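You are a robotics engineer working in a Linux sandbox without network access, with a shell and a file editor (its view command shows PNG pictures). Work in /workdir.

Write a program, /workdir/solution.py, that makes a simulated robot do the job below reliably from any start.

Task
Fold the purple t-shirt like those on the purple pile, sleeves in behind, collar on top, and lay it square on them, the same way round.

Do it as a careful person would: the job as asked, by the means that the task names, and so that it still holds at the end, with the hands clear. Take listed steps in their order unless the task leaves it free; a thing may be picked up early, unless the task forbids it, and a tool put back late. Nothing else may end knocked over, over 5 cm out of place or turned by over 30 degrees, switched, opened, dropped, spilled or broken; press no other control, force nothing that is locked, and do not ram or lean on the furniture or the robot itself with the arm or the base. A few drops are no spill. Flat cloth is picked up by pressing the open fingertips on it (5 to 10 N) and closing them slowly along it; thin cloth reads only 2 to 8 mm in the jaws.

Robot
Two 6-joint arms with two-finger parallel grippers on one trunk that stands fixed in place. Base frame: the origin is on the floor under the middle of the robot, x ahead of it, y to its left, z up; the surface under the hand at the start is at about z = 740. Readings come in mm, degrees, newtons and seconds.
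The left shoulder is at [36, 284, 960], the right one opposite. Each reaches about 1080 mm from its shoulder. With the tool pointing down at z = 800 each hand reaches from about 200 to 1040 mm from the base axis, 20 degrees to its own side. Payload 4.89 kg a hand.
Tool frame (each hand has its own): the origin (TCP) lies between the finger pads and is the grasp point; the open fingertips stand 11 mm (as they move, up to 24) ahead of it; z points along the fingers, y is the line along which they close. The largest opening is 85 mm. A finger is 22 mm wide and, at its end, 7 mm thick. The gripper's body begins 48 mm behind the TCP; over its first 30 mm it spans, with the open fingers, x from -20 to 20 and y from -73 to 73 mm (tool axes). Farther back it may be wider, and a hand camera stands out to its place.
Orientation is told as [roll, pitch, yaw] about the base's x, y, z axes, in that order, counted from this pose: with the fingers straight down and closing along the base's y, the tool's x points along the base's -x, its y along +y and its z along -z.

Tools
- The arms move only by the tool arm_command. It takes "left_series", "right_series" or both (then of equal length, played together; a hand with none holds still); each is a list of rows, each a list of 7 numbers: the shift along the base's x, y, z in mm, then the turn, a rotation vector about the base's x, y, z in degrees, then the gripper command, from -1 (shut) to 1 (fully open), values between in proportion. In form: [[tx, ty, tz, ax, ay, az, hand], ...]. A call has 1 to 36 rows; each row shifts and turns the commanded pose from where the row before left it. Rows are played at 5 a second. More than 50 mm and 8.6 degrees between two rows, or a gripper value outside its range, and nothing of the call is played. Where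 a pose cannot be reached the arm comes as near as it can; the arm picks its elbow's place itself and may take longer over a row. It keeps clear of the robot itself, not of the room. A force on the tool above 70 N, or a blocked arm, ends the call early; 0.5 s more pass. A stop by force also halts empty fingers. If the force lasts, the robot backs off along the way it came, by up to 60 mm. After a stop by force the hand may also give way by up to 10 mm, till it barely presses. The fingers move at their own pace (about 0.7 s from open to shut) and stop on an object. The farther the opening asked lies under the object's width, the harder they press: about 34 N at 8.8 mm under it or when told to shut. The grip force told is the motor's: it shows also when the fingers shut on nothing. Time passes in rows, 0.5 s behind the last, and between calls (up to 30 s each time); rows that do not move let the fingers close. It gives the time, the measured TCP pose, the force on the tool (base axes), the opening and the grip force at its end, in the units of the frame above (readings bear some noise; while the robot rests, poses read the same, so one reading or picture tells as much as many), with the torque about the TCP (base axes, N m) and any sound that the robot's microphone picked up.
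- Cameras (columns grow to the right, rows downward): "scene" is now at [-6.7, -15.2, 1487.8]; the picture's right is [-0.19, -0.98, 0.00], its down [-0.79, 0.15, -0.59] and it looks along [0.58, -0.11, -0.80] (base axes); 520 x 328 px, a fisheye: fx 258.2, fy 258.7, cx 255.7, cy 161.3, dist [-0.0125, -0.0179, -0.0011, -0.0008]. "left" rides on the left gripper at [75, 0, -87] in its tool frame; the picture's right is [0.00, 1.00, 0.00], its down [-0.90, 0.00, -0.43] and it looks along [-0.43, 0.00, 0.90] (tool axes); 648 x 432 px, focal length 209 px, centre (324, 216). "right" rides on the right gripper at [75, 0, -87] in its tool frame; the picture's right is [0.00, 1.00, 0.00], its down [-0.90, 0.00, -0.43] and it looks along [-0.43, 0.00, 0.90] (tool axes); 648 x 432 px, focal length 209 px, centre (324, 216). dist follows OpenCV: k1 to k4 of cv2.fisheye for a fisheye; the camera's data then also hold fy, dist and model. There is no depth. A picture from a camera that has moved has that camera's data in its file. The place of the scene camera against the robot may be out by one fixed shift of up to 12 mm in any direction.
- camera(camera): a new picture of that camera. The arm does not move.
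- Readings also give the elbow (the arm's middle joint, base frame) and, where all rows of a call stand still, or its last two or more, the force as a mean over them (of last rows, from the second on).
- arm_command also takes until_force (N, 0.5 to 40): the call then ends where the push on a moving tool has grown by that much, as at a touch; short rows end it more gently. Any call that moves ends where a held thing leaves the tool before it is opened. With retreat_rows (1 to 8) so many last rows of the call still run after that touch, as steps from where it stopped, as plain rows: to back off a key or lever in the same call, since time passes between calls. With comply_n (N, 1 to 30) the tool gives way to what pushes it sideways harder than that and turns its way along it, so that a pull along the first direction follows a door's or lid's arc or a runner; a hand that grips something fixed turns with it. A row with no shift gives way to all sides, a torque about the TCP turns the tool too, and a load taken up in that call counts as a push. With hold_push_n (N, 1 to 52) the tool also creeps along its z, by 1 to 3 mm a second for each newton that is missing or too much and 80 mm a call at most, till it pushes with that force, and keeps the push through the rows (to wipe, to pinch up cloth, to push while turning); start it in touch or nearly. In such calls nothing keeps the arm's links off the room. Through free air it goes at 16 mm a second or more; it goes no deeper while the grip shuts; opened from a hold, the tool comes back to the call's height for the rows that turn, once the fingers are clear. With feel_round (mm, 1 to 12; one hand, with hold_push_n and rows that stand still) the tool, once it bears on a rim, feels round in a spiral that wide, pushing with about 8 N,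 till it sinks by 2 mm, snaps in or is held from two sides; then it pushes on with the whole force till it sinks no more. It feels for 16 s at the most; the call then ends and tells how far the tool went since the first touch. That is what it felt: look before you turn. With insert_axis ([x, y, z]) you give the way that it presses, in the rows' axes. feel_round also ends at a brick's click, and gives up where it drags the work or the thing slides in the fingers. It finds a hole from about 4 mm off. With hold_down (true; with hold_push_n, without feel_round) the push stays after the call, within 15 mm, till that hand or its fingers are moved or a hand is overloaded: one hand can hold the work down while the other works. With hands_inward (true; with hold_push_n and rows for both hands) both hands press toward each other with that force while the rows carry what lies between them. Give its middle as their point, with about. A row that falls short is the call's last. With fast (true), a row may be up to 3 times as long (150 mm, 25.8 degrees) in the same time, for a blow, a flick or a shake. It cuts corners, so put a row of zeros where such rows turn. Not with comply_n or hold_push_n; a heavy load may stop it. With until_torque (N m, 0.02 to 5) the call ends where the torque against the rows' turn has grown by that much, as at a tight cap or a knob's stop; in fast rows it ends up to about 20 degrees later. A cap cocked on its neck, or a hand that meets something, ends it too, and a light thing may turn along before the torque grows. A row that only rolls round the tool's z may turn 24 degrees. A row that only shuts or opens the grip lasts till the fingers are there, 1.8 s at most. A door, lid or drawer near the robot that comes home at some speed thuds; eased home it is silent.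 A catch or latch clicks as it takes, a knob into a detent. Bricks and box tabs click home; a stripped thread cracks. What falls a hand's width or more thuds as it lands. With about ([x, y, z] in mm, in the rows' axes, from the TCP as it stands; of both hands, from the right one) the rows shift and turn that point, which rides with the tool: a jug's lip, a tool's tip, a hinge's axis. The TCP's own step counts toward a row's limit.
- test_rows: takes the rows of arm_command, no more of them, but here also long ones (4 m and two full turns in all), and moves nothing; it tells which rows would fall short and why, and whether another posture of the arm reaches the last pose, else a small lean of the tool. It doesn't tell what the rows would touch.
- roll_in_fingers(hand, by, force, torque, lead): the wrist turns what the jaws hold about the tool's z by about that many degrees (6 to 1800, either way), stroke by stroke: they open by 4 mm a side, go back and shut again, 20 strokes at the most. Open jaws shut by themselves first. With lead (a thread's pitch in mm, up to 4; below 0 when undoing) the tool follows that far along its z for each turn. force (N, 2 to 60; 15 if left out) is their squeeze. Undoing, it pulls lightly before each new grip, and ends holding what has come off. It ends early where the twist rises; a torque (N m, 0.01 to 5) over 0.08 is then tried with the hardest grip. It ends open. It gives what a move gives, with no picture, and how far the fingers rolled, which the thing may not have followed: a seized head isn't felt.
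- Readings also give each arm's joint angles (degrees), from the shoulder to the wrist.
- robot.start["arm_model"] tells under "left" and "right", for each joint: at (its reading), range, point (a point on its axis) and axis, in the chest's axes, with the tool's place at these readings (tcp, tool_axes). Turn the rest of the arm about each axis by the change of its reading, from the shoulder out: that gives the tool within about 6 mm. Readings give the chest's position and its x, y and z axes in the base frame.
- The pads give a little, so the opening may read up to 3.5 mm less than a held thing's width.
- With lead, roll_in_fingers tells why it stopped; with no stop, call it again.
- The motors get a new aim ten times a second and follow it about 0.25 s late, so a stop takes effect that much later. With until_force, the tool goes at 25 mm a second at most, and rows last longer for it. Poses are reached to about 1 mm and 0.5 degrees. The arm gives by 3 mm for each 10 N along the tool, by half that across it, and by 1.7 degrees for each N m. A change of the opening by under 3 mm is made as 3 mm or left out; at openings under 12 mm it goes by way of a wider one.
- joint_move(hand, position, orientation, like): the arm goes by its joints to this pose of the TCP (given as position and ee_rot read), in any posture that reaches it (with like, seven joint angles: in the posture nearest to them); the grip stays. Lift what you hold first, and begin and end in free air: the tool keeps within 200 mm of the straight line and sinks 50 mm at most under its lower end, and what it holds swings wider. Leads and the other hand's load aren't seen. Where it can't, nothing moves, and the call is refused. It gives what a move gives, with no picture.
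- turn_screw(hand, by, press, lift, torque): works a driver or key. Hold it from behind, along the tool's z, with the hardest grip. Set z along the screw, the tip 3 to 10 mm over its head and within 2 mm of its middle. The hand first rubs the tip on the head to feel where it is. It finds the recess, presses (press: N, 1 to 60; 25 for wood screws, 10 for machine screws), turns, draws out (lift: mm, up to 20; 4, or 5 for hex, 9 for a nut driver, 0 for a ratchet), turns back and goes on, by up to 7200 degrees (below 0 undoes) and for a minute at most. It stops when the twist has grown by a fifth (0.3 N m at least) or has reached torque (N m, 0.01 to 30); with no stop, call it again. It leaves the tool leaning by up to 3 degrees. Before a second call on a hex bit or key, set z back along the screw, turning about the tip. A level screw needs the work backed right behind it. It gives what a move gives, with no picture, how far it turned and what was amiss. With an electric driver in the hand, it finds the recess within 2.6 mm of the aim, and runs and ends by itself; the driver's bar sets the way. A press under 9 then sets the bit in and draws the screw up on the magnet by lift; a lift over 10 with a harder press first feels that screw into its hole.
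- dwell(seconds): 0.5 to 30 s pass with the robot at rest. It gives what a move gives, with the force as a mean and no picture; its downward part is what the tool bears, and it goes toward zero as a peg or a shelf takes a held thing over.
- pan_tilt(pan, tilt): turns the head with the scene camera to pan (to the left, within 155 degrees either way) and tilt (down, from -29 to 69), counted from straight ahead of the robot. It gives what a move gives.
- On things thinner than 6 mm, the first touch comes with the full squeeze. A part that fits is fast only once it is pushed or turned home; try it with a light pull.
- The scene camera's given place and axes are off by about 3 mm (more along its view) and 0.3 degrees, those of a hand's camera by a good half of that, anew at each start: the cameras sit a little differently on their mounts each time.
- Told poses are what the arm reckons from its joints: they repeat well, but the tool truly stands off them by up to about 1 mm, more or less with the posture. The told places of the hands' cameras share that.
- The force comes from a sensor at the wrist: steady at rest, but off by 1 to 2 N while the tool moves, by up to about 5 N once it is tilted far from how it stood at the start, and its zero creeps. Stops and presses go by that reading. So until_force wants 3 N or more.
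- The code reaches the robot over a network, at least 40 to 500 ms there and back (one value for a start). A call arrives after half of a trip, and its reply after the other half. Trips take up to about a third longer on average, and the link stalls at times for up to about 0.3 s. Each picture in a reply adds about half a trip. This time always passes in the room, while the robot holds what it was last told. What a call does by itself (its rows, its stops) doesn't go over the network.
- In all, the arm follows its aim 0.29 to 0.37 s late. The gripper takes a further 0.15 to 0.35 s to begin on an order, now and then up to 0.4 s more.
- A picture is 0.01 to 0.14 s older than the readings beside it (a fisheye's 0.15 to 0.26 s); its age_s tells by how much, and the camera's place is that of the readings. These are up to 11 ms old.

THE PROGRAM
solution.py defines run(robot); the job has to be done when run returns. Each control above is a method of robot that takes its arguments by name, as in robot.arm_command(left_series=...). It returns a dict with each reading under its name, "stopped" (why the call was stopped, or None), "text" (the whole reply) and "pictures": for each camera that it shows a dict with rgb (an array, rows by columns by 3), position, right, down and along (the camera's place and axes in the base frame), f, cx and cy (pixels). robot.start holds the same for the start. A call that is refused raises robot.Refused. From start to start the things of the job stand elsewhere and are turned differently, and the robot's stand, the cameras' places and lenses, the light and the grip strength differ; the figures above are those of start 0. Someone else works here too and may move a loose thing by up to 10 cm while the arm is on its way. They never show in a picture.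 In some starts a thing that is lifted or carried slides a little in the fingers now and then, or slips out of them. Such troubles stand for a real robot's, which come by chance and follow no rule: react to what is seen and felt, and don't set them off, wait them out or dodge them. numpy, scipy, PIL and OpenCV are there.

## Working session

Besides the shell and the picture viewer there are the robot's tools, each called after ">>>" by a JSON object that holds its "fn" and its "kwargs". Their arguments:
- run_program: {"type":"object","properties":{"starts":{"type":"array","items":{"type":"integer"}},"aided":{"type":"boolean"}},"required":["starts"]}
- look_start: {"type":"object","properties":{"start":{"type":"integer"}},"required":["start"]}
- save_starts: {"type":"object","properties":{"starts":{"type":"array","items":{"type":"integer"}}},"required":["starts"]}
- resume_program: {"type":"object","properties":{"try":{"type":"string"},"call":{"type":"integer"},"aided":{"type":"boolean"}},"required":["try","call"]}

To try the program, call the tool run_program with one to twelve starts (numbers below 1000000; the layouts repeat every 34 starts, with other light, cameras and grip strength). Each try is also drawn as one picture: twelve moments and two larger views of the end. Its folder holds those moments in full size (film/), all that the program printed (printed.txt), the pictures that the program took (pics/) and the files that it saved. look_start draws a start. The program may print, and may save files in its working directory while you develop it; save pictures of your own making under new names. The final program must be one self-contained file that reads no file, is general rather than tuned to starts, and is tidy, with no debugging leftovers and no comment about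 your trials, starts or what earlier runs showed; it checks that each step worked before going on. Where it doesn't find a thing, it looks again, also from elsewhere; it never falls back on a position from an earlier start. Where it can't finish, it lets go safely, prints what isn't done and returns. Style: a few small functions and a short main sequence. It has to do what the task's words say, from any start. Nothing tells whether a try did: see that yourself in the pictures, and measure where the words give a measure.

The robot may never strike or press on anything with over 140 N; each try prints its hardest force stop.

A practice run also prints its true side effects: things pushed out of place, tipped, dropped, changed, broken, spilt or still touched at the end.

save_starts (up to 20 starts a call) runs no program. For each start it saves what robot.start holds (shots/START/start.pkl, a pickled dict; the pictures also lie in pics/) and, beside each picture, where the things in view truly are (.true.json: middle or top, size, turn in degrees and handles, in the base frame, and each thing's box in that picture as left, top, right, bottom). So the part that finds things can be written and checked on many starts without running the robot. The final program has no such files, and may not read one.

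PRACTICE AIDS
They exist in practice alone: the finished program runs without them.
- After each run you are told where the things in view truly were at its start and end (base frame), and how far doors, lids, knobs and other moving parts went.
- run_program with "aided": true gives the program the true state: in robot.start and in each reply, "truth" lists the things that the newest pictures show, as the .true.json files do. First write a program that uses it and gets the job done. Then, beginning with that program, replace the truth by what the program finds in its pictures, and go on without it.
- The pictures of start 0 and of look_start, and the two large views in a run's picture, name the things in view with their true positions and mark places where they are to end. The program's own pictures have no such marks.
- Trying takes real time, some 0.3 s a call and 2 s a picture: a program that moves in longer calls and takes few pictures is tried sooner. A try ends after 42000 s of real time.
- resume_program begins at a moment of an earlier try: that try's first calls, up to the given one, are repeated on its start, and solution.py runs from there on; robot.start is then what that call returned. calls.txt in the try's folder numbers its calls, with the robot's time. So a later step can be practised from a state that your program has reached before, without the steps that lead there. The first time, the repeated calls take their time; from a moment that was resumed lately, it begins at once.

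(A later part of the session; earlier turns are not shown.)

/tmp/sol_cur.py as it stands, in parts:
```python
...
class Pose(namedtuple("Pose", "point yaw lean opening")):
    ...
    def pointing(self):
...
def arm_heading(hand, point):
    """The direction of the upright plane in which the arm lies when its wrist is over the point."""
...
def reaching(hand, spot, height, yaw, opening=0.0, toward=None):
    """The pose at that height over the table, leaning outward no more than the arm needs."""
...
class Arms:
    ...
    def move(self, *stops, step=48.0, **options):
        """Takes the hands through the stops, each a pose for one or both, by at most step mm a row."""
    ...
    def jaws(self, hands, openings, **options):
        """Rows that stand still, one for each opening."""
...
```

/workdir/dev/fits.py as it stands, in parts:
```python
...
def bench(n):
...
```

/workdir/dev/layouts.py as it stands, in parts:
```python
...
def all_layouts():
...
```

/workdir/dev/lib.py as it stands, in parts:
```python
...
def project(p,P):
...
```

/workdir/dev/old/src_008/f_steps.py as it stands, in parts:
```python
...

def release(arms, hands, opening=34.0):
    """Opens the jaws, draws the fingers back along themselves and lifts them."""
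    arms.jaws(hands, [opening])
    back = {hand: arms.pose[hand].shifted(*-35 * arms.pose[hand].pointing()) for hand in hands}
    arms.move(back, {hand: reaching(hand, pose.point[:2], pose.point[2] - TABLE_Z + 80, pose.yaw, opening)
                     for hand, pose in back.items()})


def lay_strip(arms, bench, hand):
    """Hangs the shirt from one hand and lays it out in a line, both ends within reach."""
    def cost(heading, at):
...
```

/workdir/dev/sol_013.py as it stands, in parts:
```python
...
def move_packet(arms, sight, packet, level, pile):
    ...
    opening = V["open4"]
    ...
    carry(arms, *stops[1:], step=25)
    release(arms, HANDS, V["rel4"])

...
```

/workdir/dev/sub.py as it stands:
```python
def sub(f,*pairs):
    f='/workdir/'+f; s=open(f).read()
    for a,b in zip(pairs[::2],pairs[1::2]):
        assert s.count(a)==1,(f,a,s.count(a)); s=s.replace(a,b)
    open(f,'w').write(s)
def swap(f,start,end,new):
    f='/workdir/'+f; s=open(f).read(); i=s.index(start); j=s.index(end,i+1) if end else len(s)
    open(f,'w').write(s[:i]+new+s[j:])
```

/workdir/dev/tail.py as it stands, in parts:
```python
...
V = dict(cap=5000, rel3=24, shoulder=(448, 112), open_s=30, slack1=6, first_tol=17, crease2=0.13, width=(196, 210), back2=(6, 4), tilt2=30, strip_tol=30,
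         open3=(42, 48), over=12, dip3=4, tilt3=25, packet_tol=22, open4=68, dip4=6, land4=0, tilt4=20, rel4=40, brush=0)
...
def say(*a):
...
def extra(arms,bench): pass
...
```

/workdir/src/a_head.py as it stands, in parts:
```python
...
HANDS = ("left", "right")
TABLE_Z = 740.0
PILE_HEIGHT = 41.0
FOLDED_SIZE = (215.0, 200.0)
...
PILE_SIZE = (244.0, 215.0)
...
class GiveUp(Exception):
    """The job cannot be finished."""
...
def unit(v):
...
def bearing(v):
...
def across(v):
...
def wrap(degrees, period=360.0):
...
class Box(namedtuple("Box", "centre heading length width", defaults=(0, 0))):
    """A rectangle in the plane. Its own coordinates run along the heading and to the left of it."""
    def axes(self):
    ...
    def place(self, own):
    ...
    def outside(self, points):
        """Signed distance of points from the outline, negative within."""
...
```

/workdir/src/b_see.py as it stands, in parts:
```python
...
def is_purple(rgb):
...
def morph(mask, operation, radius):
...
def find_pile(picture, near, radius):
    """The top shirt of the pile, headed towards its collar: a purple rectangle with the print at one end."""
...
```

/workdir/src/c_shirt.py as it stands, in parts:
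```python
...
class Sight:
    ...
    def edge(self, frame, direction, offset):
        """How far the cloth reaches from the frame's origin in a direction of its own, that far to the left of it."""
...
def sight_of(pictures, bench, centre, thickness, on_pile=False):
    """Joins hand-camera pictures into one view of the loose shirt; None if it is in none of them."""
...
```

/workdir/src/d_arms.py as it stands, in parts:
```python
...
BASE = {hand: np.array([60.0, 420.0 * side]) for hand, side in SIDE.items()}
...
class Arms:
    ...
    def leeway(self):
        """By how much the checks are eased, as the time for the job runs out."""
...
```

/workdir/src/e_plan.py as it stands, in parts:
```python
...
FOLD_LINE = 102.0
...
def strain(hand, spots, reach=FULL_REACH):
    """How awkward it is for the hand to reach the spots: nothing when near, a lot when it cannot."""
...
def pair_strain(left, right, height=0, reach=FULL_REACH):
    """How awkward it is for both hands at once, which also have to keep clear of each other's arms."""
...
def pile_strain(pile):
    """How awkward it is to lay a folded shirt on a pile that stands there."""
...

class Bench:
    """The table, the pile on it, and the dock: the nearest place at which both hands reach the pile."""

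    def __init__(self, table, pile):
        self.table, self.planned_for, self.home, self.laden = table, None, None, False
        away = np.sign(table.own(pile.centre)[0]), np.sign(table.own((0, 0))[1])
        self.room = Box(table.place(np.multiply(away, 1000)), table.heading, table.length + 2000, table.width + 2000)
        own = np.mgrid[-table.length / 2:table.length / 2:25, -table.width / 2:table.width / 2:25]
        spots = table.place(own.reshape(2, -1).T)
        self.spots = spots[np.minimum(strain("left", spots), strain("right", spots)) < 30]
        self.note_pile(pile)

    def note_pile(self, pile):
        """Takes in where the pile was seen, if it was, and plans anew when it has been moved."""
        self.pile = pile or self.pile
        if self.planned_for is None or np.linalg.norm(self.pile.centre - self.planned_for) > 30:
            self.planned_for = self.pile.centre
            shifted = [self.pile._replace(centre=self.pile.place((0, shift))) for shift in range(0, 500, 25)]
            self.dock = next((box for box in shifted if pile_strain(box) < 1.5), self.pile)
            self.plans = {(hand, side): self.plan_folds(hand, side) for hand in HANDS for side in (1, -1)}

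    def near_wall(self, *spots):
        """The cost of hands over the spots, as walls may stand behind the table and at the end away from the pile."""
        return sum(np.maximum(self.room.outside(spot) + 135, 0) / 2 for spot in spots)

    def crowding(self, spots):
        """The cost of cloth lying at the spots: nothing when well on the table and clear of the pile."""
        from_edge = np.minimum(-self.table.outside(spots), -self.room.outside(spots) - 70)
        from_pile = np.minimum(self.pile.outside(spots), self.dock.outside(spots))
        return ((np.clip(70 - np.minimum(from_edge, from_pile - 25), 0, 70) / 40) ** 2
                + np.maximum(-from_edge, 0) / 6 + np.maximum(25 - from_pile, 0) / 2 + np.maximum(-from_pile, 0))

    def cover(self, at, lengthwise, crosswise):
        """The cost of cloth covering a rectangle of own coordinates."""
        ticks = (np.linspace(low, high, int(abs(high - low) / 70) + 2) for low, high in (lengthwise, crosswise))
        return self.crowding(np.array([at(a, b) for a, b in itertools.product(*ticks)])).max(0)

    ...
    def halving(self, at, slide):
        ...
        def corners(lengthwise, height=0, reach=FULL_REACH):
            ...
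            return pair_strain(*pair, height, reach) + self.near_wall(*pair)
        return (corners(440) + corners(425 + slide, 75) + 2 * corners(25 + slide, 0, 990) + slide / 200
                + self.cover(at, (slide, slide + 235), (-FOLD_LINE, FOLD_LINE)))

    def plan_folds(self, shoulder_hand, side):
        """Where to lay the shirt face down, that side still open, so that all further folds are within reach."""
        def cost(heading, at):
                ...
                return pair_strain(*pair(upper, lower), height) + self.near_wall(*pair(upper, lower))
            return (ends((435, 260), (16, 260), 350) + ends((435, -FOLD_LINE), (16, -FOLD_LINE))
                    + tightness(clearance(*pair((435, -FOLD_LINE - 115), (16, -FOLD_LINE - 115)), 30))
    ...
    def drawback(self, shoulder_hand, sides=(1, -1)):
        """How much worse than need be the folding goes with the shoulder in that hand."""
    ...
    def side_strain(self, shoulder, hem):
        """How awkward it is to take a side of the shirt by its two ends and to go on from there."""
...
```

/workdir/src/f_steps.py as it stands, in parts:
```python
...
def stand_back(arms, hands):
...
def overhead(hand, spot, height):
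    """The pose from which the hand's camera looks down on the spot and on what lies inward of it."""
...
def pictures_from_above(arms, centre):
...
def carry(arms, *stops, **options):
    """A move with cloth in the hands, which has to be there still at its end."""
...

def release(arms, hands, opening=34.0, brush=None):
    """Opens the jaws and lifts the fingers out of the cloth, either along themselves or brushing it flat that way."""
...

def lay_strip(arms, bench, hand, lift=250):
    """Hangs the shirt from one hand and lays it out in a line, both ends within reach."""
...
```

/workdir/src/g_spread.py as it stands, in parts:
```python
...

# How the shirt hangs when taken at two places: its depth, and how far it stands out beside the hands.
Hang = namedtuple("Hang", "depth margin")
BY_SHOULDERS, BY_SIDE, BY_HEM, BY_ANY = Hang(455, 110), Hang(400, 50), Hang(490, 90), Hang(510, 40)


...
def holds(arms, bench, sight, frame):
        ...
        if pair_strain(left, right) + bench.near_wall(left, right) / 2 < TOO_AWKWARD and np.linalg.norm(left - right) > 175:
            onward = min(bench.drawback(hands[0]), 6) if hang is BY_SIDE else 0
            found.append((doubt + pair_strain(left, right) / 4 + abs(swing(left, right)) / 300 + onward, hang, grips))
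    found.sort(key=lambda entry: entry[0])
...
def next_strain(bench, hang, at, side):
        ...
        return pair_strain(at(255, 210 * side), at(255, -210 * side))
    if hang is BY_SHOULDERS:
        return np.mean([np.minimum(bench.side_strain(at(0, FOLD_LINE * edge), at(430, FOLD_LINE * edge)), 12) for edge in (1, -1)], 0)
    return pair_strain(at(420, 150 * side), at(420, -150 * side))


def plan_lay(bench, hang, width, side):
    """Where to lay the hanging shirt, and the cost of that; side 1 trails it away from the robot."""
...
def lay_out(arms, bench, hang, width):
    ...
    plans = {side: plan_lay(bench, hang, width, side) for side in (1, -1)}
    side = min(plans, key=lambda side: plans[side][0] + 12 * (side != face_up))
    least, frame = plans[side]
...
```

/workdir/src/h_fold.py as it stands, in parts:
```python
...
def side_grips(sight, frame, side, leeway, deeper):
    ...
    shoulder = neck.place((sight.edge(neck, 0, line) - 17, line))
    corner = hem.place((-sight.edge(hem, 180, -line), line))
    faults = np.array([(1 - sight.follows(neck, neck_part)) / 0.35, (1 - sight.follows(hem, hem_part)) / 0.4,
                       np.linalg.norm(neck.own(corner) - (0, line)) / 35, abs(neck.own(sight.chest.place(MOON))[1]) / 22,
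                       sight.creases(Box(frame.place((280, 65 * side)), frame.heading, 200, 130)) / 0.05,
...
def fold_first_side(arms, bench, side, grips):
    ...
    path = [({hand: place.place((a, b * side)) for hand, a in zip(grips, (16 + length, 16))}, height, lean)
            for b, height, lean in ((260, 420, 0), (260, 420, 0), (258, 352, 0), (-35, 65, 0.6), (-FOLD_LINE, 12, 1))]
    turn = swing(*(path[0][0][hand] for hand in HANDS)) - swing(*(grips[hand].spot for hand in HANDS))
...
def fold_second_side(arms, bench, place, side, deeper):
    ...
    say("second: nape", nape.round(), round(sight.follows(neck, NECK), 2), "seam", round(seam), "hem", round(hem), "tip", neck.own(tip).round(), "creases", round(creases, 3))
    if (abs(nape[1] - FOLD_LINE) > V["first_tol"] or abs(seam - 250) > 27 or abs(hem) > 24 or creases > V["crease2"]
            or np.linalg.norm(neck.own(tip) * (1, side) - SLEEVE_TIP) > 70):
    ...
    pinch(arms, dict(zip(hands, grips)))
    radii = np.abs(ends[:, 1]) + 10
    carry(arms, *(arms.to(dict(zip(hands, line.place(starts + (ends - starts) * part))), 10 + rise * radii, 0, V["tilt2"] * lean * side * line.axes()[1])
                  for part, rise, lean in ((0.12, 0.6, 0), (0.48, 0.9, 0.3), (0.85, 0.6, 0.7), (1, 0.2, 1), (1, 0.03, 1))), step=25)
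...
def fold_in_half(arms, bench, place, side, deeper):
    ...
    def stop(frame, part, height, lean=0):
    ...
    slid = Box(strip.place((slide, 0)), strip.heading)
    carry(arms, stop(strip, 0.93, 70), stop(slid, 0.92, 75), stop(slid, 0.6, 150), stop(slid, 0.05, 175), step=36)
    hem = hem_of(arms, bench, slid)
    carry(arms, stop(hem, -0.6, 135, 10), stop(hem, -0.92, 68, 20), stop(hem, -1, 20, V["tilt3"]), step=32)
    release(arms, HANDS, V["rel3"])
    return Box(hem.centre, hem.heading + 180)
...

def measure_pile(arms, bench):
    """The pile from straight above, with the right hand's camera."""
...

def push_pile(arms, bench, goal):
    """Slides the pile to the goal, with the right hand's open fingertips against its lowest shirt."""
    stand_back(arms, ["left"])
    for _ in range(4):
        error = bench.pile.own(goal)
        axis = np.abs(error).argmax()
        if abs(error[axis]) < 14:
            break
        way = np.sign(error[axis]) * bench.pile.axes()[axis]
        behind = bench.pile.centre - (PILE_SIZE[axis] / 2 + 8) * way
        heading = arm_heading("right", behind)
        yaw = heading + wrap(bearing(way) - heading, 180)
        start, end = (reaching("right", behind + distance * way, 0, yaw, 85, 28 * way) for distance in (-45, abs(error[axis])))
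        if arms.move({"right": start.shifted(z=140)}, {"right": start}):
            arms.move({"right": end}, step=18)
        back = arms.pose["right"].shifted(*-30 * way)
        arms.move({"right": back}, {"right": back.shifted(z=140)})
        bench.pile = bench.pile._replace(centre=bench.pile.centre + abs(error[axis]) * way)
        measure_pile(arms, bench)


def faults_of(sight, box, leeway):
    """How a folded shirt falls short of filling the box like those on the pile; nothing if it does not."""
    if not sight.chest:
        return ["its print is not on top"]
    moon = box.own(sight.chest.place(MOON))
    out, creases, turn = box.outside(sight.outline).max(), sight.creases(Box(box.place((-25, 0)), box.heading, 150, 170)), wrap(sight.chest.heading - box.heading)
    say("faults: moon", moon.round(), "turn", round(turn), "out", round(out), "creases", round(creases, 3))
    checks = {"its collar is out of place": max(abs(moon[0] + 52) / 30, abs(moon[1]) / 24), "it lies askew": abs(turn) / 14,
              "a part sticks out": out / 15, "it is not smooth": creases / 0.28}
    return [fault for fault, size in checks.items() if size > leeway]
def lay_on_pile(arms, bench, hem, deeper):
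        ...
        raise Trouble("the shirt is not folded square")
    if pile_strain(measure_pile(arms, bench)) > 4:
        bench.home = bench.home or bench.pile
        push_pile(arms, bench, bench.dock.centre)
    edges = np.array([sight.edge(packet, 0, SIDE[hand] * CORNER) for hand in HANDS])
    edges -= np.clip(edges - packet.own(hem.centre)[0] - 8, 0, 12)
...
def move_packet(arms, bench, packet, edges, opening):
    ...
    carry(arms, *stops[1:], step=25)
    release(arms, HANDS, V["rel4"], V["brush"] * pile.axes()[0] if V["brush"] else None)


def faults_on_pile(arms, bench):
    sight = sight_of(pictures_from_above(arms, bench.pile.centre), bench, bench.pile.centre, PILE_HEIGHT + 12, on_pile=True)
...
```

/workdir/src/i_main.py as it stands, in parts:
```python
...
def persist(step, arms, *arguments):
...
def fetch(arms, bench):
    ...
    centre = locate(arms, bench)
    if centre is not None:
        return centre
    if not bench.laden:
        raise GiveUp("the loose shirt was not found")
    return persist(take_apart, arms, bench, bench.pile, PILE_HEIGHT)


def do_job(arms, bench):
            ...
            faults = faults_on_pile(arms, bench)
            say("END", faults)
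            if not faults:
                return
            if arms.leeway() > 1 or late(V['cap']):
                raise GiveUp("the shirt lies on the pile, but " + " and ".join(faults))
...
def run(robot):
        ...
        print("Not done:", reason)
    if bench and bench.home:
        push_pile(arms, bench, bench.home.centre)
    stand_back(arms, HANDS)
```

```bash
cd /workdir; grep -n -A32 'def fold_in_half' dev/sol_017.py | grep -n -E 'stop|carry|path'; grep -A8 '^V = ' dev/sol_017.py | cut -c1-330; grep -A6 'def variants' dev/sol_017.py | cut -c1-250; python3 dev/cal3.py 017 016 | grep -E 'start|folded|strip|on pile' | cut -c1-230 | sed 's/ box (.*) box / /; s/ box (.*) seen pile/ /'; for n in 191 202 176 187; do echo $n; grep -B1 -E '^== (plan|crease|strip|packet|corners|op4)' runs/018_start$n/log.txt | grep -E '^#|^==' | cut -c1-40 | tr '\n' ';'; echo; done
```

```text
21:1080-    carry(arms, *(arms.to({hand: strip.place((shift + fold + part * (a - fold), b)) for hand, (a, b) in held.items()}, height, 0, V["tilt3"] * lean * strip.axes()[0])
22:1081-                  for shift, part, height, lean in ((0, 1.02, 70, 0), (slide, 1, 75, 0), *((slide + 4, *stop) for stop in V["path3"]))), step=V["step3"])
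V = dict(cap=4900, rel3=24, shoulder=(448, 112), open_s=30, tries=16, relax=[2, 4], slack1=6, first_tol=17, crease2=0.25, width=(196, 210), back2=(6, 4), tilt2=30, strip_tol=30,
         open3=(40, 48), fold3=227, tilt3=25, step3=36, path3=((0.66, 150, 0), (0.05, 172, 0), (-0.6, 135, 0.4), (-0.92, 68, 0.8), (-1, 20, 1)),
         packet_tol=35, reject=0, open4=54, land4=0, tilt4=20, rel4=30, redo=1)
T0 = [None]
def late(limit): return T0[0] is not None and time.time() - T0[0] > limit
OUT = [None]
def say(*a):
    if OUT[0]: print('==', *a, file=OUT[0], flush=True)
class Log:
def variants(sid):
    n=int(sid.split('start')[-1]) if 'start' in sid else 0
    if n%2: V.update(step3=48, path3=((0.6, 110, 0), (0, 115, 0.2), (-0.6, 90, 0.6), (-0.92, 50, 1), (-1, 20, 1)))
def run(robot):
    OUT[0] = open('log.txt', 'w'); np.set_printoptions(suppress=True, precision=1, linewidth=200, legacy='1.25'); T0[0] = time.time()
    variants(os.getcwd()); say(V)
    run_plain(Log(robot))
016_start102 slide 75 None
   strip   hem (   9    9)(  33   60) slv ( 345   -6)( 357   50) neck ( 466    5) mid ( 256   14) box ( 452  -75)( 442  100)(  13   87)(  -7  -96)
   folded  hem (  14    8)(  37   64) slv (  98   -0)( 105   48) neck (  35   -0) mid ( 122   13) [113.   1.] -1 [212. 213.] top 794.0
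   on pile hem (  47   88)( -90  134) slv ( -40  -24)( -27  -34) neck ( 110    0) mid ( -32   16)  [ 1. -3.] -2 {'top_z': 843.0, 'lies_open': 0.27}
016_start122 slide 150 None
   strip   hem (  11  -32)(   3  105) slv ( 331  -22)( 350   66) neck ( 450   17) mid ( 250    1) box ( 455  -72)( 455   86)(  -1  114)(   8 -100)
   folded  hem (  17  -30)(   7  102) slv ( 142   95)(  92   59) neck (  15   13) mid ( 114    3) [109.   2.] 1 [217. 220.] top 790.0
   on pile hem (  70   28)(  79 -107) slv ( -56  -90)( -36  -23) neck (  84  -13) mid ( -22    6)  [-0. -1.] -2 {'top_z': 822.0, 'lies_open': 0.27}
016_start127 slide 150 None
   strip   hem (  -1  -57)(  28   35) slv ( 394  -39)( 351   22) neck ( 470   -4) mid ( 256   -3) box ( 458  -82)( 465  105)(   4   91)(  -5  -95)
   folded  hem (  -1  -35)(  28   55) slv (  42   80)( 151  -66) neck ( -22   11) mid ( 108   15) [97. 16.] -1 [231. 209.] top 790.0
   on pile hem (  76   57)(  49  -31) slv (  30  -62)( -62   95) neck (  82   -8) mid ( -24   10)  [1. 1.] -2 {'top_z': 827.0, 'lies_open': 0.27}
016_start133 slide 150 None
   strip   hem (  -7 -101)(  25   40) slv ( 395  -30)( 338    7) neck ( 461   -6) mid ( 251   -2) box ( 445  -96)( 451  109)(   6  105)( -10 -114)
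   folded  hem (   5 -100)(  39   33) slv (  54   12)( 182  -84) neck (  45  -14) mid ( 123   -6) [121.  -3.] 1 [221. 217.] top 801.0
   on pile hem (  95   94)(  57  -50) slv (  44  -21)( -79   78) neck ( 112    3) mid ( -19   -3)  [-2.  0.] -2 {'top_z': 827.0, 'lies_open': 0.29}
017_start138 slide 150 {'left': 3.5, 'right': 6.5} op2 side right
   strip   hem (   3  -34)( -13   83) slv ( 345  -39)( 379   52) neck ( 467    5) mid ( 250   -3) box ( 465  -98)( 455   98)( -13  102)(  16 -119)
   folded  hem (   9  -29)(  -7   89) slv (  99  -34)(  56   50) neck ( -12    4) mid ( 107    2) [103.   8.] 1 [231. 216.] top 775.0
   on pile hem ( -56 -118)(  78  -95) slv ( -47  -37)( -19   12) neck ( 103   -7) mid ( -36  -24)  [ 1. -2.] -2 {'top_z': 843.0, 'lies_open': 0.29}
017_start141 slide 225 {'left': 6.1, 'right': 4.4} op2 side left
   strip   hem ( -11  -90)(  10   25) slv ( 378  -49)( 330    3) neck ( 455   -3) mid ( 244   -1) box ( 443  -90)( 452  102)(   7   99)(  -8 -110)
   folded  hem ( -20  -78)(   3   27) slv (  90  -48)( 169   -2) neck (  17   -4) mid ( 118    2) [103.   2.] 1 [227. 193.] top 787.0
   on pile hem ( 107   71)(  79  -41) slv ( -18   29)( -93   -1) neck (  39  -10) mid ( -41   -8)  [-2.  1.] -3 {'top_z': 840.0, 'lies_open': 0.27}
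017_start143 slide 300 {'left': 2.4, 'right': 6.0} op2 side left
   strip   hem (  -3  -41)(  13   30) slv ( 375  -55)( 360   41) neck ( 469   -1) mid ( 252    1) box ( 463  -94)( 461  102)(   6   98)(  -4  -92)
   folded  hem (  -7  -34)(   5   36) slv (  94  -56)(  92   42) neck (  -2  -10) mid ( 112    7) [108.   8.] 3 [228. 206.] top 775.0
   on pile hem (  94   35)(  58  -56) slv (   1   55)( -23  -29) neck (  87    5) mid ( -24   -0)  [ 0. -2.] -2 {'top_z': 817.0, 'lies_open': 0.27}
017_start144 slide 0 {'left': 3.5, 'right': 6.3} op2 side right
   strip   hem (   2  -20)(  -7   84) slv ( 323   15)( 380   55) neck ( 457    5) mid ( 242    4) box ( 444   80)( -10   94)(  16 -107)( 445  -86)
   folded  hem (  15  -26)(  -1   94) slv ( 115   22)(  77   58) neck (  21    6) mid ( 124    5) [118.   1.] 2 [216. 206.] top 790.0
   on pile hem (  85   25)(  94  -98) slv ( -36  -17)(  14  -59) neck (  80   -7) mid ( -23    1)  [-0. -2.] -1 {'top_z': 828.0, 'lies_open': 0.26}
017_start146 slide 225 {'left': 2.4, 'right': 6.4} op2 side left
   strip   hem ( -11  -77)(  30   47) slv ( 396  -46)( 351   28) neck ( 471  -13) mid ( 256    1) box ( 450  -98)( 468   99)(  19  110)(  -8 -103)
   folded  hem ( -14  -52)(  25   58) slv (  71  -40)( 151  -84) neck (  11  -30) mid ( 115    4) [105.   9.] 2 [235. 227.] top 776.0
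   on pile hem (  92   56)(  54  -43) slv (  12   -9)( -60  103) neck (  87   33) mid ( -27    9)  [ 1. -0.] -1 {'top_z': 822.0, 'lies_open': 0.27}
017_start148 slide 300 {'left': 4.4, 'right': 3.1} op2 side left
   strip   hem ( -25  -94)(  10   74) slv ( 362  -49)( 333   34) neck ( 448   -6) mid ( 238    5) box ( 435 -101)( 449  100)(   3  101)( -21 -102)
   folded  hem ( -30 -111)(  10   59) slv ( 128   54)( 160  -63) neck (  36   -4) mid ( 125    1) [108.  -4.] -2 [238. 218.] top 780.0
   on pile hem (  97   92)(  79  -64) slv ( -34  -57)( -94   43) neck ( -15  -40) mid ( -48  -17)  [-2. -3.] -1 {'top_z': 851.0, 'lies_open': 0.29}
017_start155 slide 0 {'left': 2.8, 'right': 3.9} op2 side right
   strip   hem (   0  -22)( -10   57) slv ( 351  -33)( 364   51) neck ( 463   -4) mid ( 246    1) box ( 445  103)( -14   95)(  11 -107)( 454  -91)
   folded  hem (   1  -18)(  -9   63) slv ( 106  -26)(  96   59) neck (   7   -7) mid ( 117    6) [109.   6.] 3 [218. 208.] top 783.0
   on pile hem (  94   24)(  85  -72) slv ( -14   24)( -11  -53) neck (  94   -0) mid ( -23   -0)  [-0. -3.] -2 {'top_z': 819.0, 'lies_open': 0.27}
017_start165 slide 150 {'left': 4.2, 'right': 7.2} op2 side right
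   strip   hem (  -3  -31)( -14   71) slv ( 346  -26)( 359   55) neck ( 463    1) mid ( 244    2) box ( 457  -91)( 450   89)( -14   99)(  11 -109)
   folded  hem (  -5  -11)( -18   95) slv ( 119  -22)( 103   56) neck (   4    8) mid ( 115    5) [102.   8.] -1 [230. 215.] top 778.0
   on pile hem (  85   26)(  95  -90) slv ( -37   24)( -27  -45) neck (  71    0) mid ( -31    3)  [ 0. -0.] -2 {'top_z': 820.0, 'lies_open': 0.29}
191
== side -1 [0.1 0.3 0.6 1.1 0.1 0. ];== plan 1.9473133944267054 Box(centre=ar;#41 camera scene;== crease -0.052 118 bent 2.3;#50 camera scene;== strip Box(centre=array([697.9, 197.9];== faults: moon [-52.  -9.] turn 15 out ;== packet Box(centre=array([651.2, 128.7;== side -1 [0.1 1.  1.4 0.  1.6 0.1];== plan 1.675943374785183 Box(centre=arr;#102 camera scene;== crease 0.013 -119 bent 1.7;#111 camera scene;== strip Box(centre=array([586.8, 238.9];== faults: moon [-48.   8.] turn 6 out 9;== packet Box(centre=array([580. , 214.2;== pile Box(centre=array([ 591.3, -254. ;== corners {'left': array([102.5,  82. ];== op4 reads [9.4, 7.9];
202
== side -1 [0.  0.5 1.  0.5 0.4 0.9];== plan 5.295654386823337 Box(centre=arr;#40 camera scene;== crease -0.0 120 bent 1.2;#49 camera scene;== strip Box(centre=array([ 751.3, -412.;== faults: moon [-40. -19.] turn -1 out ;== packet Box(centre=array([ 638.5, -288;== pile Box(centre=array([ 451.4, -487.5;== corners {'left': array([105.8,  82. ];== op4 reads [8.0, 8.5];
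176
== side -1 [1.  0.  0.4 0.6 0.1 0. ];== plan 10.302095413415486 Box(centre=ar;#61 camera scene;== crease -0.047 123 bent 1.3;#70 camera scene;== strip Box(centre=array([893.6, 211.1];== faults: moon [-47.  -8.] turn 5 out 1;== packet Box(centre=array([793.2,  96.2;== pile Box(centre=array([ 609.5, -175.2;== corners {'left': array([107.3,  82. ];== op4 reads [8.5, 10.5];
187
== side -1 [0.  0.3 0.9 1.1 0.3 0. ];== plan 0.8929770157879655 Box(centre=ar;#65 camera scene;== crease -0.011 -112 bent 2.9;#74 camera scene;== strip Box(centre=array([514.4, 148.5];== faults: moon [-61.  -5.] turn 23 out ;== packet Box(centre=array([554.1, 189.9;== side -1 [0.4 0.  1.  0.5 1.1 0.2];== plan 0.8601572237508996 Box(centre=ar;#126 camera scene;== crease -0.038 114 bent 1.2;#135 camera scene;== strip Box(centre=array([642.8,  82.9];== faults: moon [-45. -10.] turn 6 out 1;== packet Box(centre=array([683.9, 114. ;== pile Box(centre=array([ 543.1, -356.2;== corners {'left': array([107.3,  82. ];== op4 reads [9.9, 10.4];
```

```bash
cd /workdir
python3 - <<'E'
import sys; sys.path.insert(0,'dev')
from sub import sub,swap
swap('src/e_plan.py','class Bench:','    def near_wall','''class Bench:
    """The table and the pile on it. The pile has a home, where it has to end; a dock, the nearest place at
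    which both hands reach it; and a place to be parked at while the shirt is being folded."""

    def __init__(self, table, pile):
        self.table, self.pile, self.laden = table, pile, False
        away = np.sign(table.own(pile.centre)[0]), np.sign(table.own((0, 0))[1])
        self.room = Box(table.place(np.multiply(away, 1000)), table.heading, table.length + 2000, table.width + 2000)
        own = np.mgrid[-table.length / 2:table.length / 2:25, -table.width / 2:table.width / 2:25]
        spots = table.place(own.reshape(2, -1).T)
        self.spots = spots[np.minimum(strain("left", spots), strain("right", spots)) < 30]
        self.make_home(pile)

    def make_home(self, pile):
        shifted = (pile._replace(centre=pile.place((0, shift))) for shift in range(0, 500, 25))
        self.home, self.dock = pile, next((box for box in shifted if pile_strain(box) < 4), pile)
        behind = pile._replace(centre=pile.place((-self.room.outside(pile.centre) - 300, 0)))
        self.park = behind if self.plan_round(behind) + 12 < self.plan_round(pile) else pile

    def plan_round(self, pile):
        """Plans the folding with the pile standing there; gives how cramped the work then is."""
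        self.pile = pile
        self.plans = {(hand, side): self.plan_folds(hand, side) for hand in HANDS for side in (1, -1)}
        return min(cost for cost, _ in self.plans.values()) + plan_lay(self, BY_SIDE, 430, 1)[0]

    def note_pile(self, pile):
        """Takes in where the pile was seen, if it was; where someone else has put it, that is its home."""
        if pile and np.linalg.norm(pile.centre - self.pile.centre) > 35:
            self.make_home(pile._replace(centre=self.home.centre + pile.centre - self.pile.centre))
            self.plan_round(pile)
        self.pile = pile or self.pile

''')
sub('src/e_plan.py','''    def crowding(self, spots):
        """The cost of cloth lying at the spots: nothing when well on the table and clear of the pile."""
        from_edge = np.minimum(-self.table.outside(spots), -self.room.outside(spots) - 70)
        from_pile = np.minimum(self.pile.outside(spots), self.dock.outside(spots))
''','''    def crowding(self, spots, pile):
        """The cost of cloth lying at the spots: nothing when well on the table and clear of the pile."""
        from_edge, from_pile = np.minimum(-self.table.outside(spots), -self.room.outside(spots) - 70), pile.outside(spots)
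''','def cover(self, at, lengthwise, crosswise):','def cover(self, at, lengthwise, crosswise, pile=None):',
'itertools.product(*ticks)])).max(0)','itertools.product(*ticks)]), pile or self.pile).max(0)',
'''        return (corners(440) + corners(425 + slide, 75)''','''        lane = Box((self.pile.centre + self.dock.centre) / 2, self.pile.heading, *np.abs(self.pile.own(self.dock.centre)) + FOLDED_SIZE)
        return (corners(440) + corners(425 + slide, 75)''',
'(-FOLD_LINE, FOLD_LINE)))\n\n    def plan_folds','(-FOLD_LINE, FOLD_LINE), lane))\n\n    def plan_folds',
'ends((435, 260), (16, 260), 350)','ends((435, 280), (16, 280), 380)')
sub('src/g_spread.py','''    if hang is BY_SHOULDERS:
        return np.mean([np.minimum(bench.side_strain(at(0, FOLD_LINE * edge), at(430, FOLD_LINE * edge)), 12) for edge in (1, -1)], 0)
    return pair_strain(at(420, 150 * side), at(420, -150 * side))
''','''    if hang is BY_ANY:
        return pair_strain(at(420, 150 * side), at(420, -150 * side))
    ends = (0, 430) if hang is BY_SHOULDERS else (430, 0)
    return np.mean([np.minimum(bench.side_strain(*(at(a, FOLD_LINE * edge) for a in ends)), 12) for edge in (1, -1)], 0)
''')
E
python3 dev/mk.py dev/tail.py; cat > /tmp/t1.py <<'E'
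import sys,time;sys.path[:0]=['/workdir/dev','/workdir/mock','/workdir']
from layouts import all_layouts
import numpy as np,solution as S
from multiprocessing import Pool
def one(n):
    l=all_layouts()[n]; T=S.Box(*l['table']); P=S.Box(l['pile'][0],l['pile'][1],215,200); t=time.time(); b=S.Bench(T,P); t=time.time()-t; txt=f'{n:2d} t{t:.1f} dock {P.own(b.dock.centre)[1]:4.0f} park {P.own(b.park.centre)[0]:4.0f} d {np.linalg.norm(b.dock.centre-S.BASE["left"]):4.0f}'
    for p in ([P] if b.park is P else [P,b.park]):
        txt+='\n    '*(p is not P)+' cramp %5.1f |'%b.plan_round(p)
        for hang,w in ((S.BY_ANY,300),(S.BY_HEM,300),(S.BY_SHOULDERS,220),(S.BY_SIDE,430)):
            txt+=''.join('%5.1f'%S.plan_lay(b,hang,w,side)[0] for side in (1,-1))+' |'
        txt+=''.join('%5.1f'%b.plans[h,s][0] for h in S.HANDS for s in (1,-1))
    return txt
for t in Pool(2).map(one,[int(a) for a in sys.argv[1:]] or range(34)): print(t)
E
python3 /tmp/t1.py
```

```text
 0 t21.9 dock    0 park    0 d  857 cramp   0.2 |  0.0  0.0 |  0.8  0.4 |  0.2  0.7 |  0.0  0.0 |  0.2  0.7  0.9  1.1
 1 t5.7 dock    0 park    0 d  758 cramp  21.8 | 26.9  3.5 | 40.7 19.0 | 31.5  4.2 | 15.7  5.4 | 19.8 28.8  6.1  6.7
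 2 t6.5 dock    0 park    0 d  738 cramp   1.1 |  2.7  0.6 |  4.7  2.5 |  0.6  2.0 |  0.0  0.0 |  1.1  5.0  2.2  2.9
 3 t14.5 dock  275 park    0 d 1049 cramp   2.8 |  2.0  0.4 |  2.2  1.5 |  1.7  1.2 |  0.2  0.0 |  2.6  5.6  3.8  2.5
 4 t11.5 dock    0 park    0 d  797 cramp   0.5 |  0.9  0.2 |  2.0  1.2 |  0.2  1.3 |  0.0  0.0 |  0.5  1.6  1.4  2.2
 5 t13.3 dock    0 park    0 d  823 cramp   0.9 |  0.3  0.0 |  1.5  0.9 |  0.3  1.2 |  0.0  0.0 |  0.9  2.9  1.5  2.4
 6 t8.1 dock    0 park  249 d  810 cramp  62.4 | 49.2 16.2 | 84.2 27.8 | 60.4 18.2 | 41.7 18.6 | 25.2 68.4 20.8 22.3
     cramp  23.5 |  6.3  4.8 | 19.7 15.5 | 12.3 12.4 | 15.7  6.4 |  7.8 52.7  8.3  8.1
 7 t8.2 dock    0 park    0 d  931 cramp   3.4 |  2.7  0.6 |  7.6  8.7 |  5.4  2.8 |  0.5  0.2 |  6.6 22.4  3.7  2.8
 8 t19.5 dock    0 park    0 d  767 cramp   0.7 |  0.0  0.0 |  1.8  0.8 |  0.3  1.6 |  0.0  0.0 |  0.7  3.5  1.8  2.7
 9 t8.5 dock    0 park    0 d  753 cramp   1.7 |  0.3  0.0 |  4.4  5.3 |  0.6  3.6 |  0.0  0.0 |  1.7 11.9  2.4  5.5
10 t12.3 dock    0 park    0 d  740 cramp   0.9 |  0.3  0.0 |  1.2  1.1 |  0.3  1.1 |  0.0  0.0 |  0.9  2.8  1.6  2.3
11 t15.2 dock    0 park    0 d  811 cramp   0.5 |  0.4  0.0 |  1.2  0.8 |  0.2  1.2 |  0.0  0.0 |  0.5  1.8  1.3  2.0
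12 t8.7 dock    0 park    0 d  902 cramp   3.0 |  1.3  0.4 |  3.0  9.2 |  5.6  5.3 |  0.3  0.1 |  7.4 25.1  2.7  4.2
13 t6.0 dock    0 park    0 d  627 cramp  13.3 | 12.7  1.8 | 26.4 14.9 | 13.9  3.9 |  7.4  2.6 | 21.9 40.6  5.8  6.3
14 t9.2 dock  175 park    0 d 1021 cramp   2.4 |  1.7  0.3 |  2.0  1.5 |  1.4  1.3 |  0.1  0.0 |  2.3  8.4  3.3  2.6
15 t19.1 dock    0 park    0 d  804 cramp   1.1 |  0.5  0.0 |  1.6  1.3 |  0.3  1.2 |  0.0  0.0 |  1.1  4.5  1.7  2.3
16 t9.4 dock    0 park    0 d  752 cramp   5.5 |  1.5  0.4 |  8.1 12.6 | 12.2  7.3 |  0.5  0.2 | 15.6 41.9  5.0 15.9
17 t8.9 dock    0 park    0 d  916 cramp   0.1 |  0.0  0.0 |  0.7  0.2 |  0.1  0.4 |  0.0  0.0 |  0.1  0.7  0.9  0.8
18 t8.3 dock    0 park    0 d  905 cramp   1.2 |  0.4  0.0 |  1.6  1.1 |  0.3  1.0 |  0.0  0.0 |  1.2  3.9  1.6  1.5
19 t9.2 dock    0 park    0 d  591 cramp   7.9 |  1.7  0.3 |  8.5 10.3 | 10.0  7.2 |  0.5  0.2 | 13.4 69.9  7.4 17.4
20 t8.3 dock    0 park    0 d  896 cramp   3.6 |  1.5  0.4 |  3.7  9.0 |  5.0  6.9 |  0.4  0.2 |  7.0 25.7  3.2  4.5
21 t9.3 dock    0 park    0 d  856 cramp   1.4 |  0.5  0.0 |  1.7  2.7 |  0.3  2.0 |  0.0  0.0 |  1.4  7.1  1.8  2.2
22 t13.1 dock    0 park    0 d  850 cramp   0.1 |  0.0  0.0 |  0.9  0.2 |  0.1  0.4 |  0.0  0.0 |  0.1  0.5  1.0  1.1
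23 t9.9 dock    0 park  259 d  745 cramp  29.1 | 40.8  5.0 | 50.3 21.2 | 34.7  4.6 | 21.5  7.5 | 27.7 31.1  8.4  7.6
     cramp  13.3 |  6.4  3.1 | 19.3  8.5 | 12.9  6.3 | 10.2  4.1 |  3.1 30.4  5.0  6.1
24 t10.9 dock    0 park    0 d  914 cramp   0.2 |  0.0  0.0 |  0.7  0.2 |  0.1  0.5 |  0.0  0.0 |  0.2  0.7  1.0  0.9
25 t9.5 dock    0 park    0 d  727 cramp   0.3 |  0.7  0.0 |  1.7  0.7 |  0.1  0.8 |  0.0  0.0 |  0.3  0.6  1.2  1.2
26 t22.2 dock    0 park    0 d  775 cramp   0.3 |  0.3  0.0 |  1.5  0.4 |  0.2  0.7 |  0.0  0.0 |  0.3  0.8  1.2  1.6
27 t9.6 dock    0 park    0 d  784 cramp   2.5 |  0.3  0.0 |  2.5  4.6 |  0.7  2.6 |  0.0  0.0 |  2.5  9.2  2.6  3.6
28 t6.0 dock    0 park  272 d  846 cramp  63.8 | 53.6 18.0 | 72.0 29.8 | 52.8 17.5 | 44.4 20.5 | 26.8 42.6 27.0 19.4
     cramp  18.7 |  5.9  3.5 | 17.6 13.4 | 14.2 10.1 | 14.6  7.6 |  4.1 39.5  9.3  7.6
29 t9.5 dock    0 park    0 d  639 cramp   2.7 |  1.0  0.2 |  3.6  2.0 |  1.6  0.9 |  0.0  0.0 |  2.7  6.4  2.7  3.2
30 t12.1 dock    0 park    0 d  865 cramp   0.1 |  0.0  0.0 |  1.0  0.6 |  0.1  0.5 |  0.0  0.0 |  0.1  0.6  0.9  1.0
31 t7.9 dock    0 park    0 d  965 cramp   1.3 |  0.4  0.0 |  1.2  0.9 |  0.3  0.4 |  0.0  0.0 |  1.4  3.9  1.5  1.3
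32 t6.9 dock    0 park    0 d  987 cramp  16.5 |  7.9  3.0 | 15.6 15.7 | 14.9  7.7 |  7.5  3.4 |  9.0 10.2 55.5 24.5
33 t10.1 dock    0 park    0 d  823 cramp   0.8 |  0.3  0.0 |  1.5  1.0 |  0.2  1.2 |  0.0  0.0 |  0.8  2.9  1.5  2.2
```

```bash
cd /workdir; python3 - <<'E'
import sys; sys.path.insert(0,'dev')
from sub import sub,swap
swap('src/e_plan.py','        behind = pile._replace','    def note_pile','''        self.park, cramp = pile, self.plan_round(pile)
        behind = pile._replace(centre=pile.place((-self.room.outside(pile.centre) - 300, 0)))
        if cramp > 14 and self.plan_round(behind) < cramp - 3:
            self.park = behind

    def plan_round(self, pile):
        """Plans the work with the pile standing there; gives how cramped it then is."""
        self.pile = pile
        self.plans = {(hand, side): self.plan_folds(hand, side) for hand in HANDS for side in (1, -1)}
        self.lays = {(hang, side): plan_lay(self, hang, hang.width, side)[0] for hang in HANGS for side in (1, -1)}
        return min(cost for cost, _ in self.plans.values()) + np.mean(list(self.lays.values()))

''')
sub('src/e_plan.py','''        if cramp > 14 and self.plan_round(behind) < cramp - 3:
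            self.park = behind
''','''        if cramp > 14:
            self.park = behind if self.plan_round(behind) < cramp - 3 else pile
            self.plan_round(pile)
''')
sub('src/g_spread.py','''# How the shirt hangs when taken at two places: its depth, and how far it stands out beside the hands.
Hang = namedtuple("Hang", "depth margin")
BY_SHOULDERS, BY_SIDE, BY_HEM, BY_ANY = Hang(455, 110), Hang(400, 50), Hang(490, 90), Hang(510, 40)
''','''# How the shirt hangs from two hands: about how far they are apart, its depth, and how far it stands out beside them.
Hang = namedtuple("Hang", "width depth margin")
HANGS = BY_SHOULDERS, BY_SIDE, BY_HEM, BY_ANY = Hang(220, 455, 110), Hang(430, 400, 50), Hang(300, 490, 90), Hang(300, 510, 40)
FACE_DOWN = 12.0
''','''            onward = min(bench.drawback(hands[0]), 6) if hang is BY_SIDE else 0
''','''            face_up = int(np.sign(across(left - right) @ (left - sight.centre))) * (1 if sight.chest else -1)
            onward = np.clip(bench.lays[hang, face_up] - bench.lays[hang, -face_up], 0, FACE_DOWN) / 4
            onward += min(bench.drawback(hands[0]), 6) if hang is BY_SIDE else 0
''','12 * (side != face_up)','FACE_DOWN * (side != face_up)')

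# op1
sub('src/h_fold.py','''    corner = hem.place((-sight.edge(hem, 180, -line), line))
''','''    corner = hem.place((-sight.edge(hem, 180, -V["hem_line"] * side), V["hem_line"] * side))
''','np.linalg.norm(neck.own(corner) - (0, line)) / 35','np.linalg.norm(neck.own(corner) - (0, V["hem_line"] * side)) / 35',
'((260, 420, 0), (260, 420, 0), (258, 352, 0), (-35, 65, 0.6), (-FOLD_LINE, 12, 1))','((282, 430, 0), (282, 400, 0), (-35, 65, 0.6), (-FOLD_LINE, 12, 1))',
'abs(seam - 250) > 27 or abs(hem) > 24','abs(seam - 255) > 35 or abs(hem) > 26',
'    radii = np.abs(ends[:, 1]) + 10\n','    radii = np.maximum(np.abs(starts[:, 1]) - 15, 20)\n',
'''    carry(arms, stop(strip, 0.93, 70), stop(slid, 0.92, 75), stop(slid, 0.6, 150), stop(slid, 0.05, 175), step=36)
''','''    carry(arms, stop(strip, 0.95, 65), stop(slid, 0.94, 70), stop(slid, 0.6, 110), stop(slid, 0, 115), step=40)
''','''    carry(arms, stop(hem, -0.6, 135, 10), stop(hem, -0.92, 68, 20), stop(hem, -1, 20, V["tilt3"]), step=32)
''','''    carry(arms, stop(hem, -0.6, 90, 15), stop(hem, -0.92, 50, V["tilt3"]), stop(hem, -1, 20, V["tilt3"]), step=40)
''')
swap('src/h_fold.py','def push_pile','def faults_of','''def push_pile(arms, bench, goal):
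    """Slides the pile to the goal with the right hand's open fingertips, leaning under a shirt that lies on it."""
    if np.linalg.norm(goal.centre - bench.pile.centre) < 25:
        return
    stand_back(arms, ["left"])
    for _ in range(4):
        error = bench.pile.own(goal.centre)
        axis = np.abs(error).argmax()
        way, distance = np.sign(error[axis]) * bench.pile.axes()[axis], abs(error[axis])
        if distance < 20:
            break
        behind = bench.pile.centre - (PILE_SIZE[axis] / 2 + 8) * way
        heading = arm_heading("right", behind)
        yaw = heading + wrap(bearing(way) - heading, 180)
        start, end = (reaching("right", behind + part * way, 3, yaw, 85, 25 * bench.laden * way) for part in (-30, distance))
        if arms.move({"right": start.shifted(z=140)}, {"right": start}) and arms.move({"right": end}, step=18):
            bench.pile = bench.pile._replace(centre=bench.pile.centre + distance * way)
        back = arms.pose["right"].shifted(*-25 * way)
        if not arms.move({"right": back}, {"right": back.shifted(z=140)}):
            arms.move({"right": back.shifted(z=140)})
        bench.pile = pile_from_above(arms, bench.pile, 250) or bench.pile
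        say("pushed", bench.pile)
    bench.plan_round(bench.pile)


''')
swap('src/h_fold.py','def measure_pile','def push_pile','''def pile_from_above(arms, expected, radius):
    """The pile as the right hand's camera sees it, if it is that near to where it is expected."""
    arms.move({"right": overhead("right", expected.centre + (0, 30), 250)})
    return find_pile(arms.picture("right"), expected.centre, radius)


''')
sub('src/h_fold.py','''    if pile_strain(measure_pile(arms, bench)) > 4:
        bench.home = bench.home or bench.pile
        push_pile(arms, bench, bench.dock.centre)
''','''    push_pile(arms, bench, bench.dock)
    bench.note_pile(pile_from_above(arms, bench.pile, 150))
    say("pile", bench.pile)
''','''    release(arms, HANDS, V["rel4"], V["brush"] * pile.axes()[0] if V["brush"] else None)''','''    release(arms, HANDS, V["rel4"])''',
'"it lies askew": abs(turn) / 14,\n              "a part sticks out": out / 15,','"it lies askew": abs(turn) / 28,\n              "a part sticks out": out / 18,')
swap('src/h_fold.py','def faults_on_pile',None,'''def height_on_pile(arms, pile):
    """How high the cloth stands above the pile, as the left hand's camera sees it from the side."""
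    way = unit(pile.centre - BASE["left"])
    pose = reaching("left", pile.centre - 190 * way, 115, bearing(way), 85, 65 * way)
    arms.move({"left": pose.shifted(z=120)}, {"left": pose})
    picture = arms.picture("left")
    arms.move({"left": pose.shifted(z=200)})
    heights, offsets = np.mgrid[0:100, -150:150:2]
    screen = np.dstack([pile.centre + offsets[..., None] * across(way), TABLE_Z + PILE_HEIGHT + heights])
    cloth = is_purple(cv2.remap(np.ascontiguousarray(picture["rgb"]), project(picture, screen.astype(np.float32)), None, cv2.INTER_LINEAR))
    profile = np.minimum.accumulate(morph(cloth, cv2.MORPH_CLOSE, 8)).sum(0)
    say("side view", profile[::6], np.percentile(profile, 95))
    return np.percentile(profile, 95)


def faults_on_pile(arms, bench):
    pile = bench.pile
    sight = sight_of(pictures_from_above(arms, pile.centre), bench, pile.centre, PILE_HEIGHT + 12, on_pile=True)
    if not sight:
        return ["it is not there"]
    faults = faults_of(sight, Box(pile.centre, pile.heading, *PILE_SIZE), arms.leeway())
    say("END", faults)
    return faults + ["it is bunched up"] * bool(height_on_pile(arms, pile) > V["top"] * arms.leeway())
''')
swap('src/f_steps.py','def release','def lay_strip','''def release(arms, hands, opening=34.0):
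    """Opens the jaws and draws the fingers out of the cloth along themselves."""
    arms.let_go_at = list(arms.spots(hands).values())
    arms.jaws({hand: [opening] for hand in hands})
    back = {hand: arms.pose[hand].shifted(*-35 * arms.pose[hand].pointing()) for hand in hands}
    arms.move(back, {hand: reaching(hand, pose.point[:2], pose.point[2] - TABLE_Z + 80, pose.yaw, opening)
                     for hand, pose in back.items()})


''')
sub('src/i_main.py','''    if centre is not None:
        return centre
    if not bench.laden:
        raise GiveUp("the loose shirt was not found")
    return persist(take_apart, arms, bench, bench.pile, PILE_HEIGHT)
''','''    if centre is None and not bench.laden:
        raise GiveUp("the loose shirt was not found")
    if centre is None:
        return persist(take_apart, arms, bench, bench.pile, PILE_HEIGHT)
    return centre
''','''            say("END", faults)
            if not faults:
                return
''','''            if extra(arms, bench, faults):
                continue
            if not faults:
                return
''','''    if bench and bench.home:
        push_pile(arms, bench, bench.home.centre)
''','''    if bench:
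        push_pile(arms, bench, bench.home)
''')
E
sed -n 1,70p src/i_main.py
```

```text
# ---------------------------------------------------------------- the job

def persist(step, arms, *arguments):
    """Does a step, looking anew and pinching deeper if a pinch catches nothing."""
    for deeper in (0, 7):
        try:
            return step(arms, *arguments, deeper)
        except Missed:
            say("missed")
            release(arms, HANDS)
    return step(arms, *arguments, 14)


def fetch(arms, bench):
    """Where the loose shirt lies; one that was badly laid on the pile is taken off it first."""
    centre = locate(arms, bench)
    if centre is None and not bench.laden:
        raise GiveUp("the loose shirt was not found")
    if centre is None:
        return persist(take_apart, arms, bench, bench.pile, PILE_HEIGHT)
    return centre


def do_job(arms, bench):
    centre, mishaps = None, 0
    while arms.reply["clock"] < PATIENCE:
        try:
            sight = look(arms, bench, fetch(arms, bench) if centre is None else centre)
            frame, centre = sight.fit(), None
            say("LOOK", "area", sight.area, "print", sight.print_area, "support", round(sight.support(frame)), frame)
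            line = mishaps < 2 and fold_line(bench, sight, frame, 1.15 * arms.leeway(), 10 * mishaps)
            if late(V['cap'] + 900 * bool(line)):
                break
            if not line:
                centre, mishaps = spread_once(arms, bench, sight, frame, mishaps // 2), 0
                continue
            place, mishaps = fold_first_side(arms, bench, *line), 0
            place = persist(fold_second_side, arms, bench, place, line[0])
            place = persist(fold_in_half, arms, bench, place, line[0])
            persist(lay_on_pile, arms, bench, place)
            faults = faults_on_pile(arms, bench)
            if extra(arms, bench, faults):
                continue
            if not faults:
                return
            if arms.leeway() > 1 or late(V['cap']):
                raise GiveUp("the shirt lies on the pile, but " + " and ".join(faults))
        except Trouble as trouble:
            say("TROUBLE", trouble)
            centre, mishaps = None, mishaps + 1
            let_go(arms, bench)
    raise GiveUp("the shirt could not be folded")


def run(robot):
    arms, bench = Arms(robot), None
    try:
        bench = survey(arms)
        do_job(arms, bench)
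    except GiveUp as reason:
        print("Not done:", reason)
    if bench:
        push_pile(arms, bench, bench.home)
    stand_back(arms, HANDS)
```

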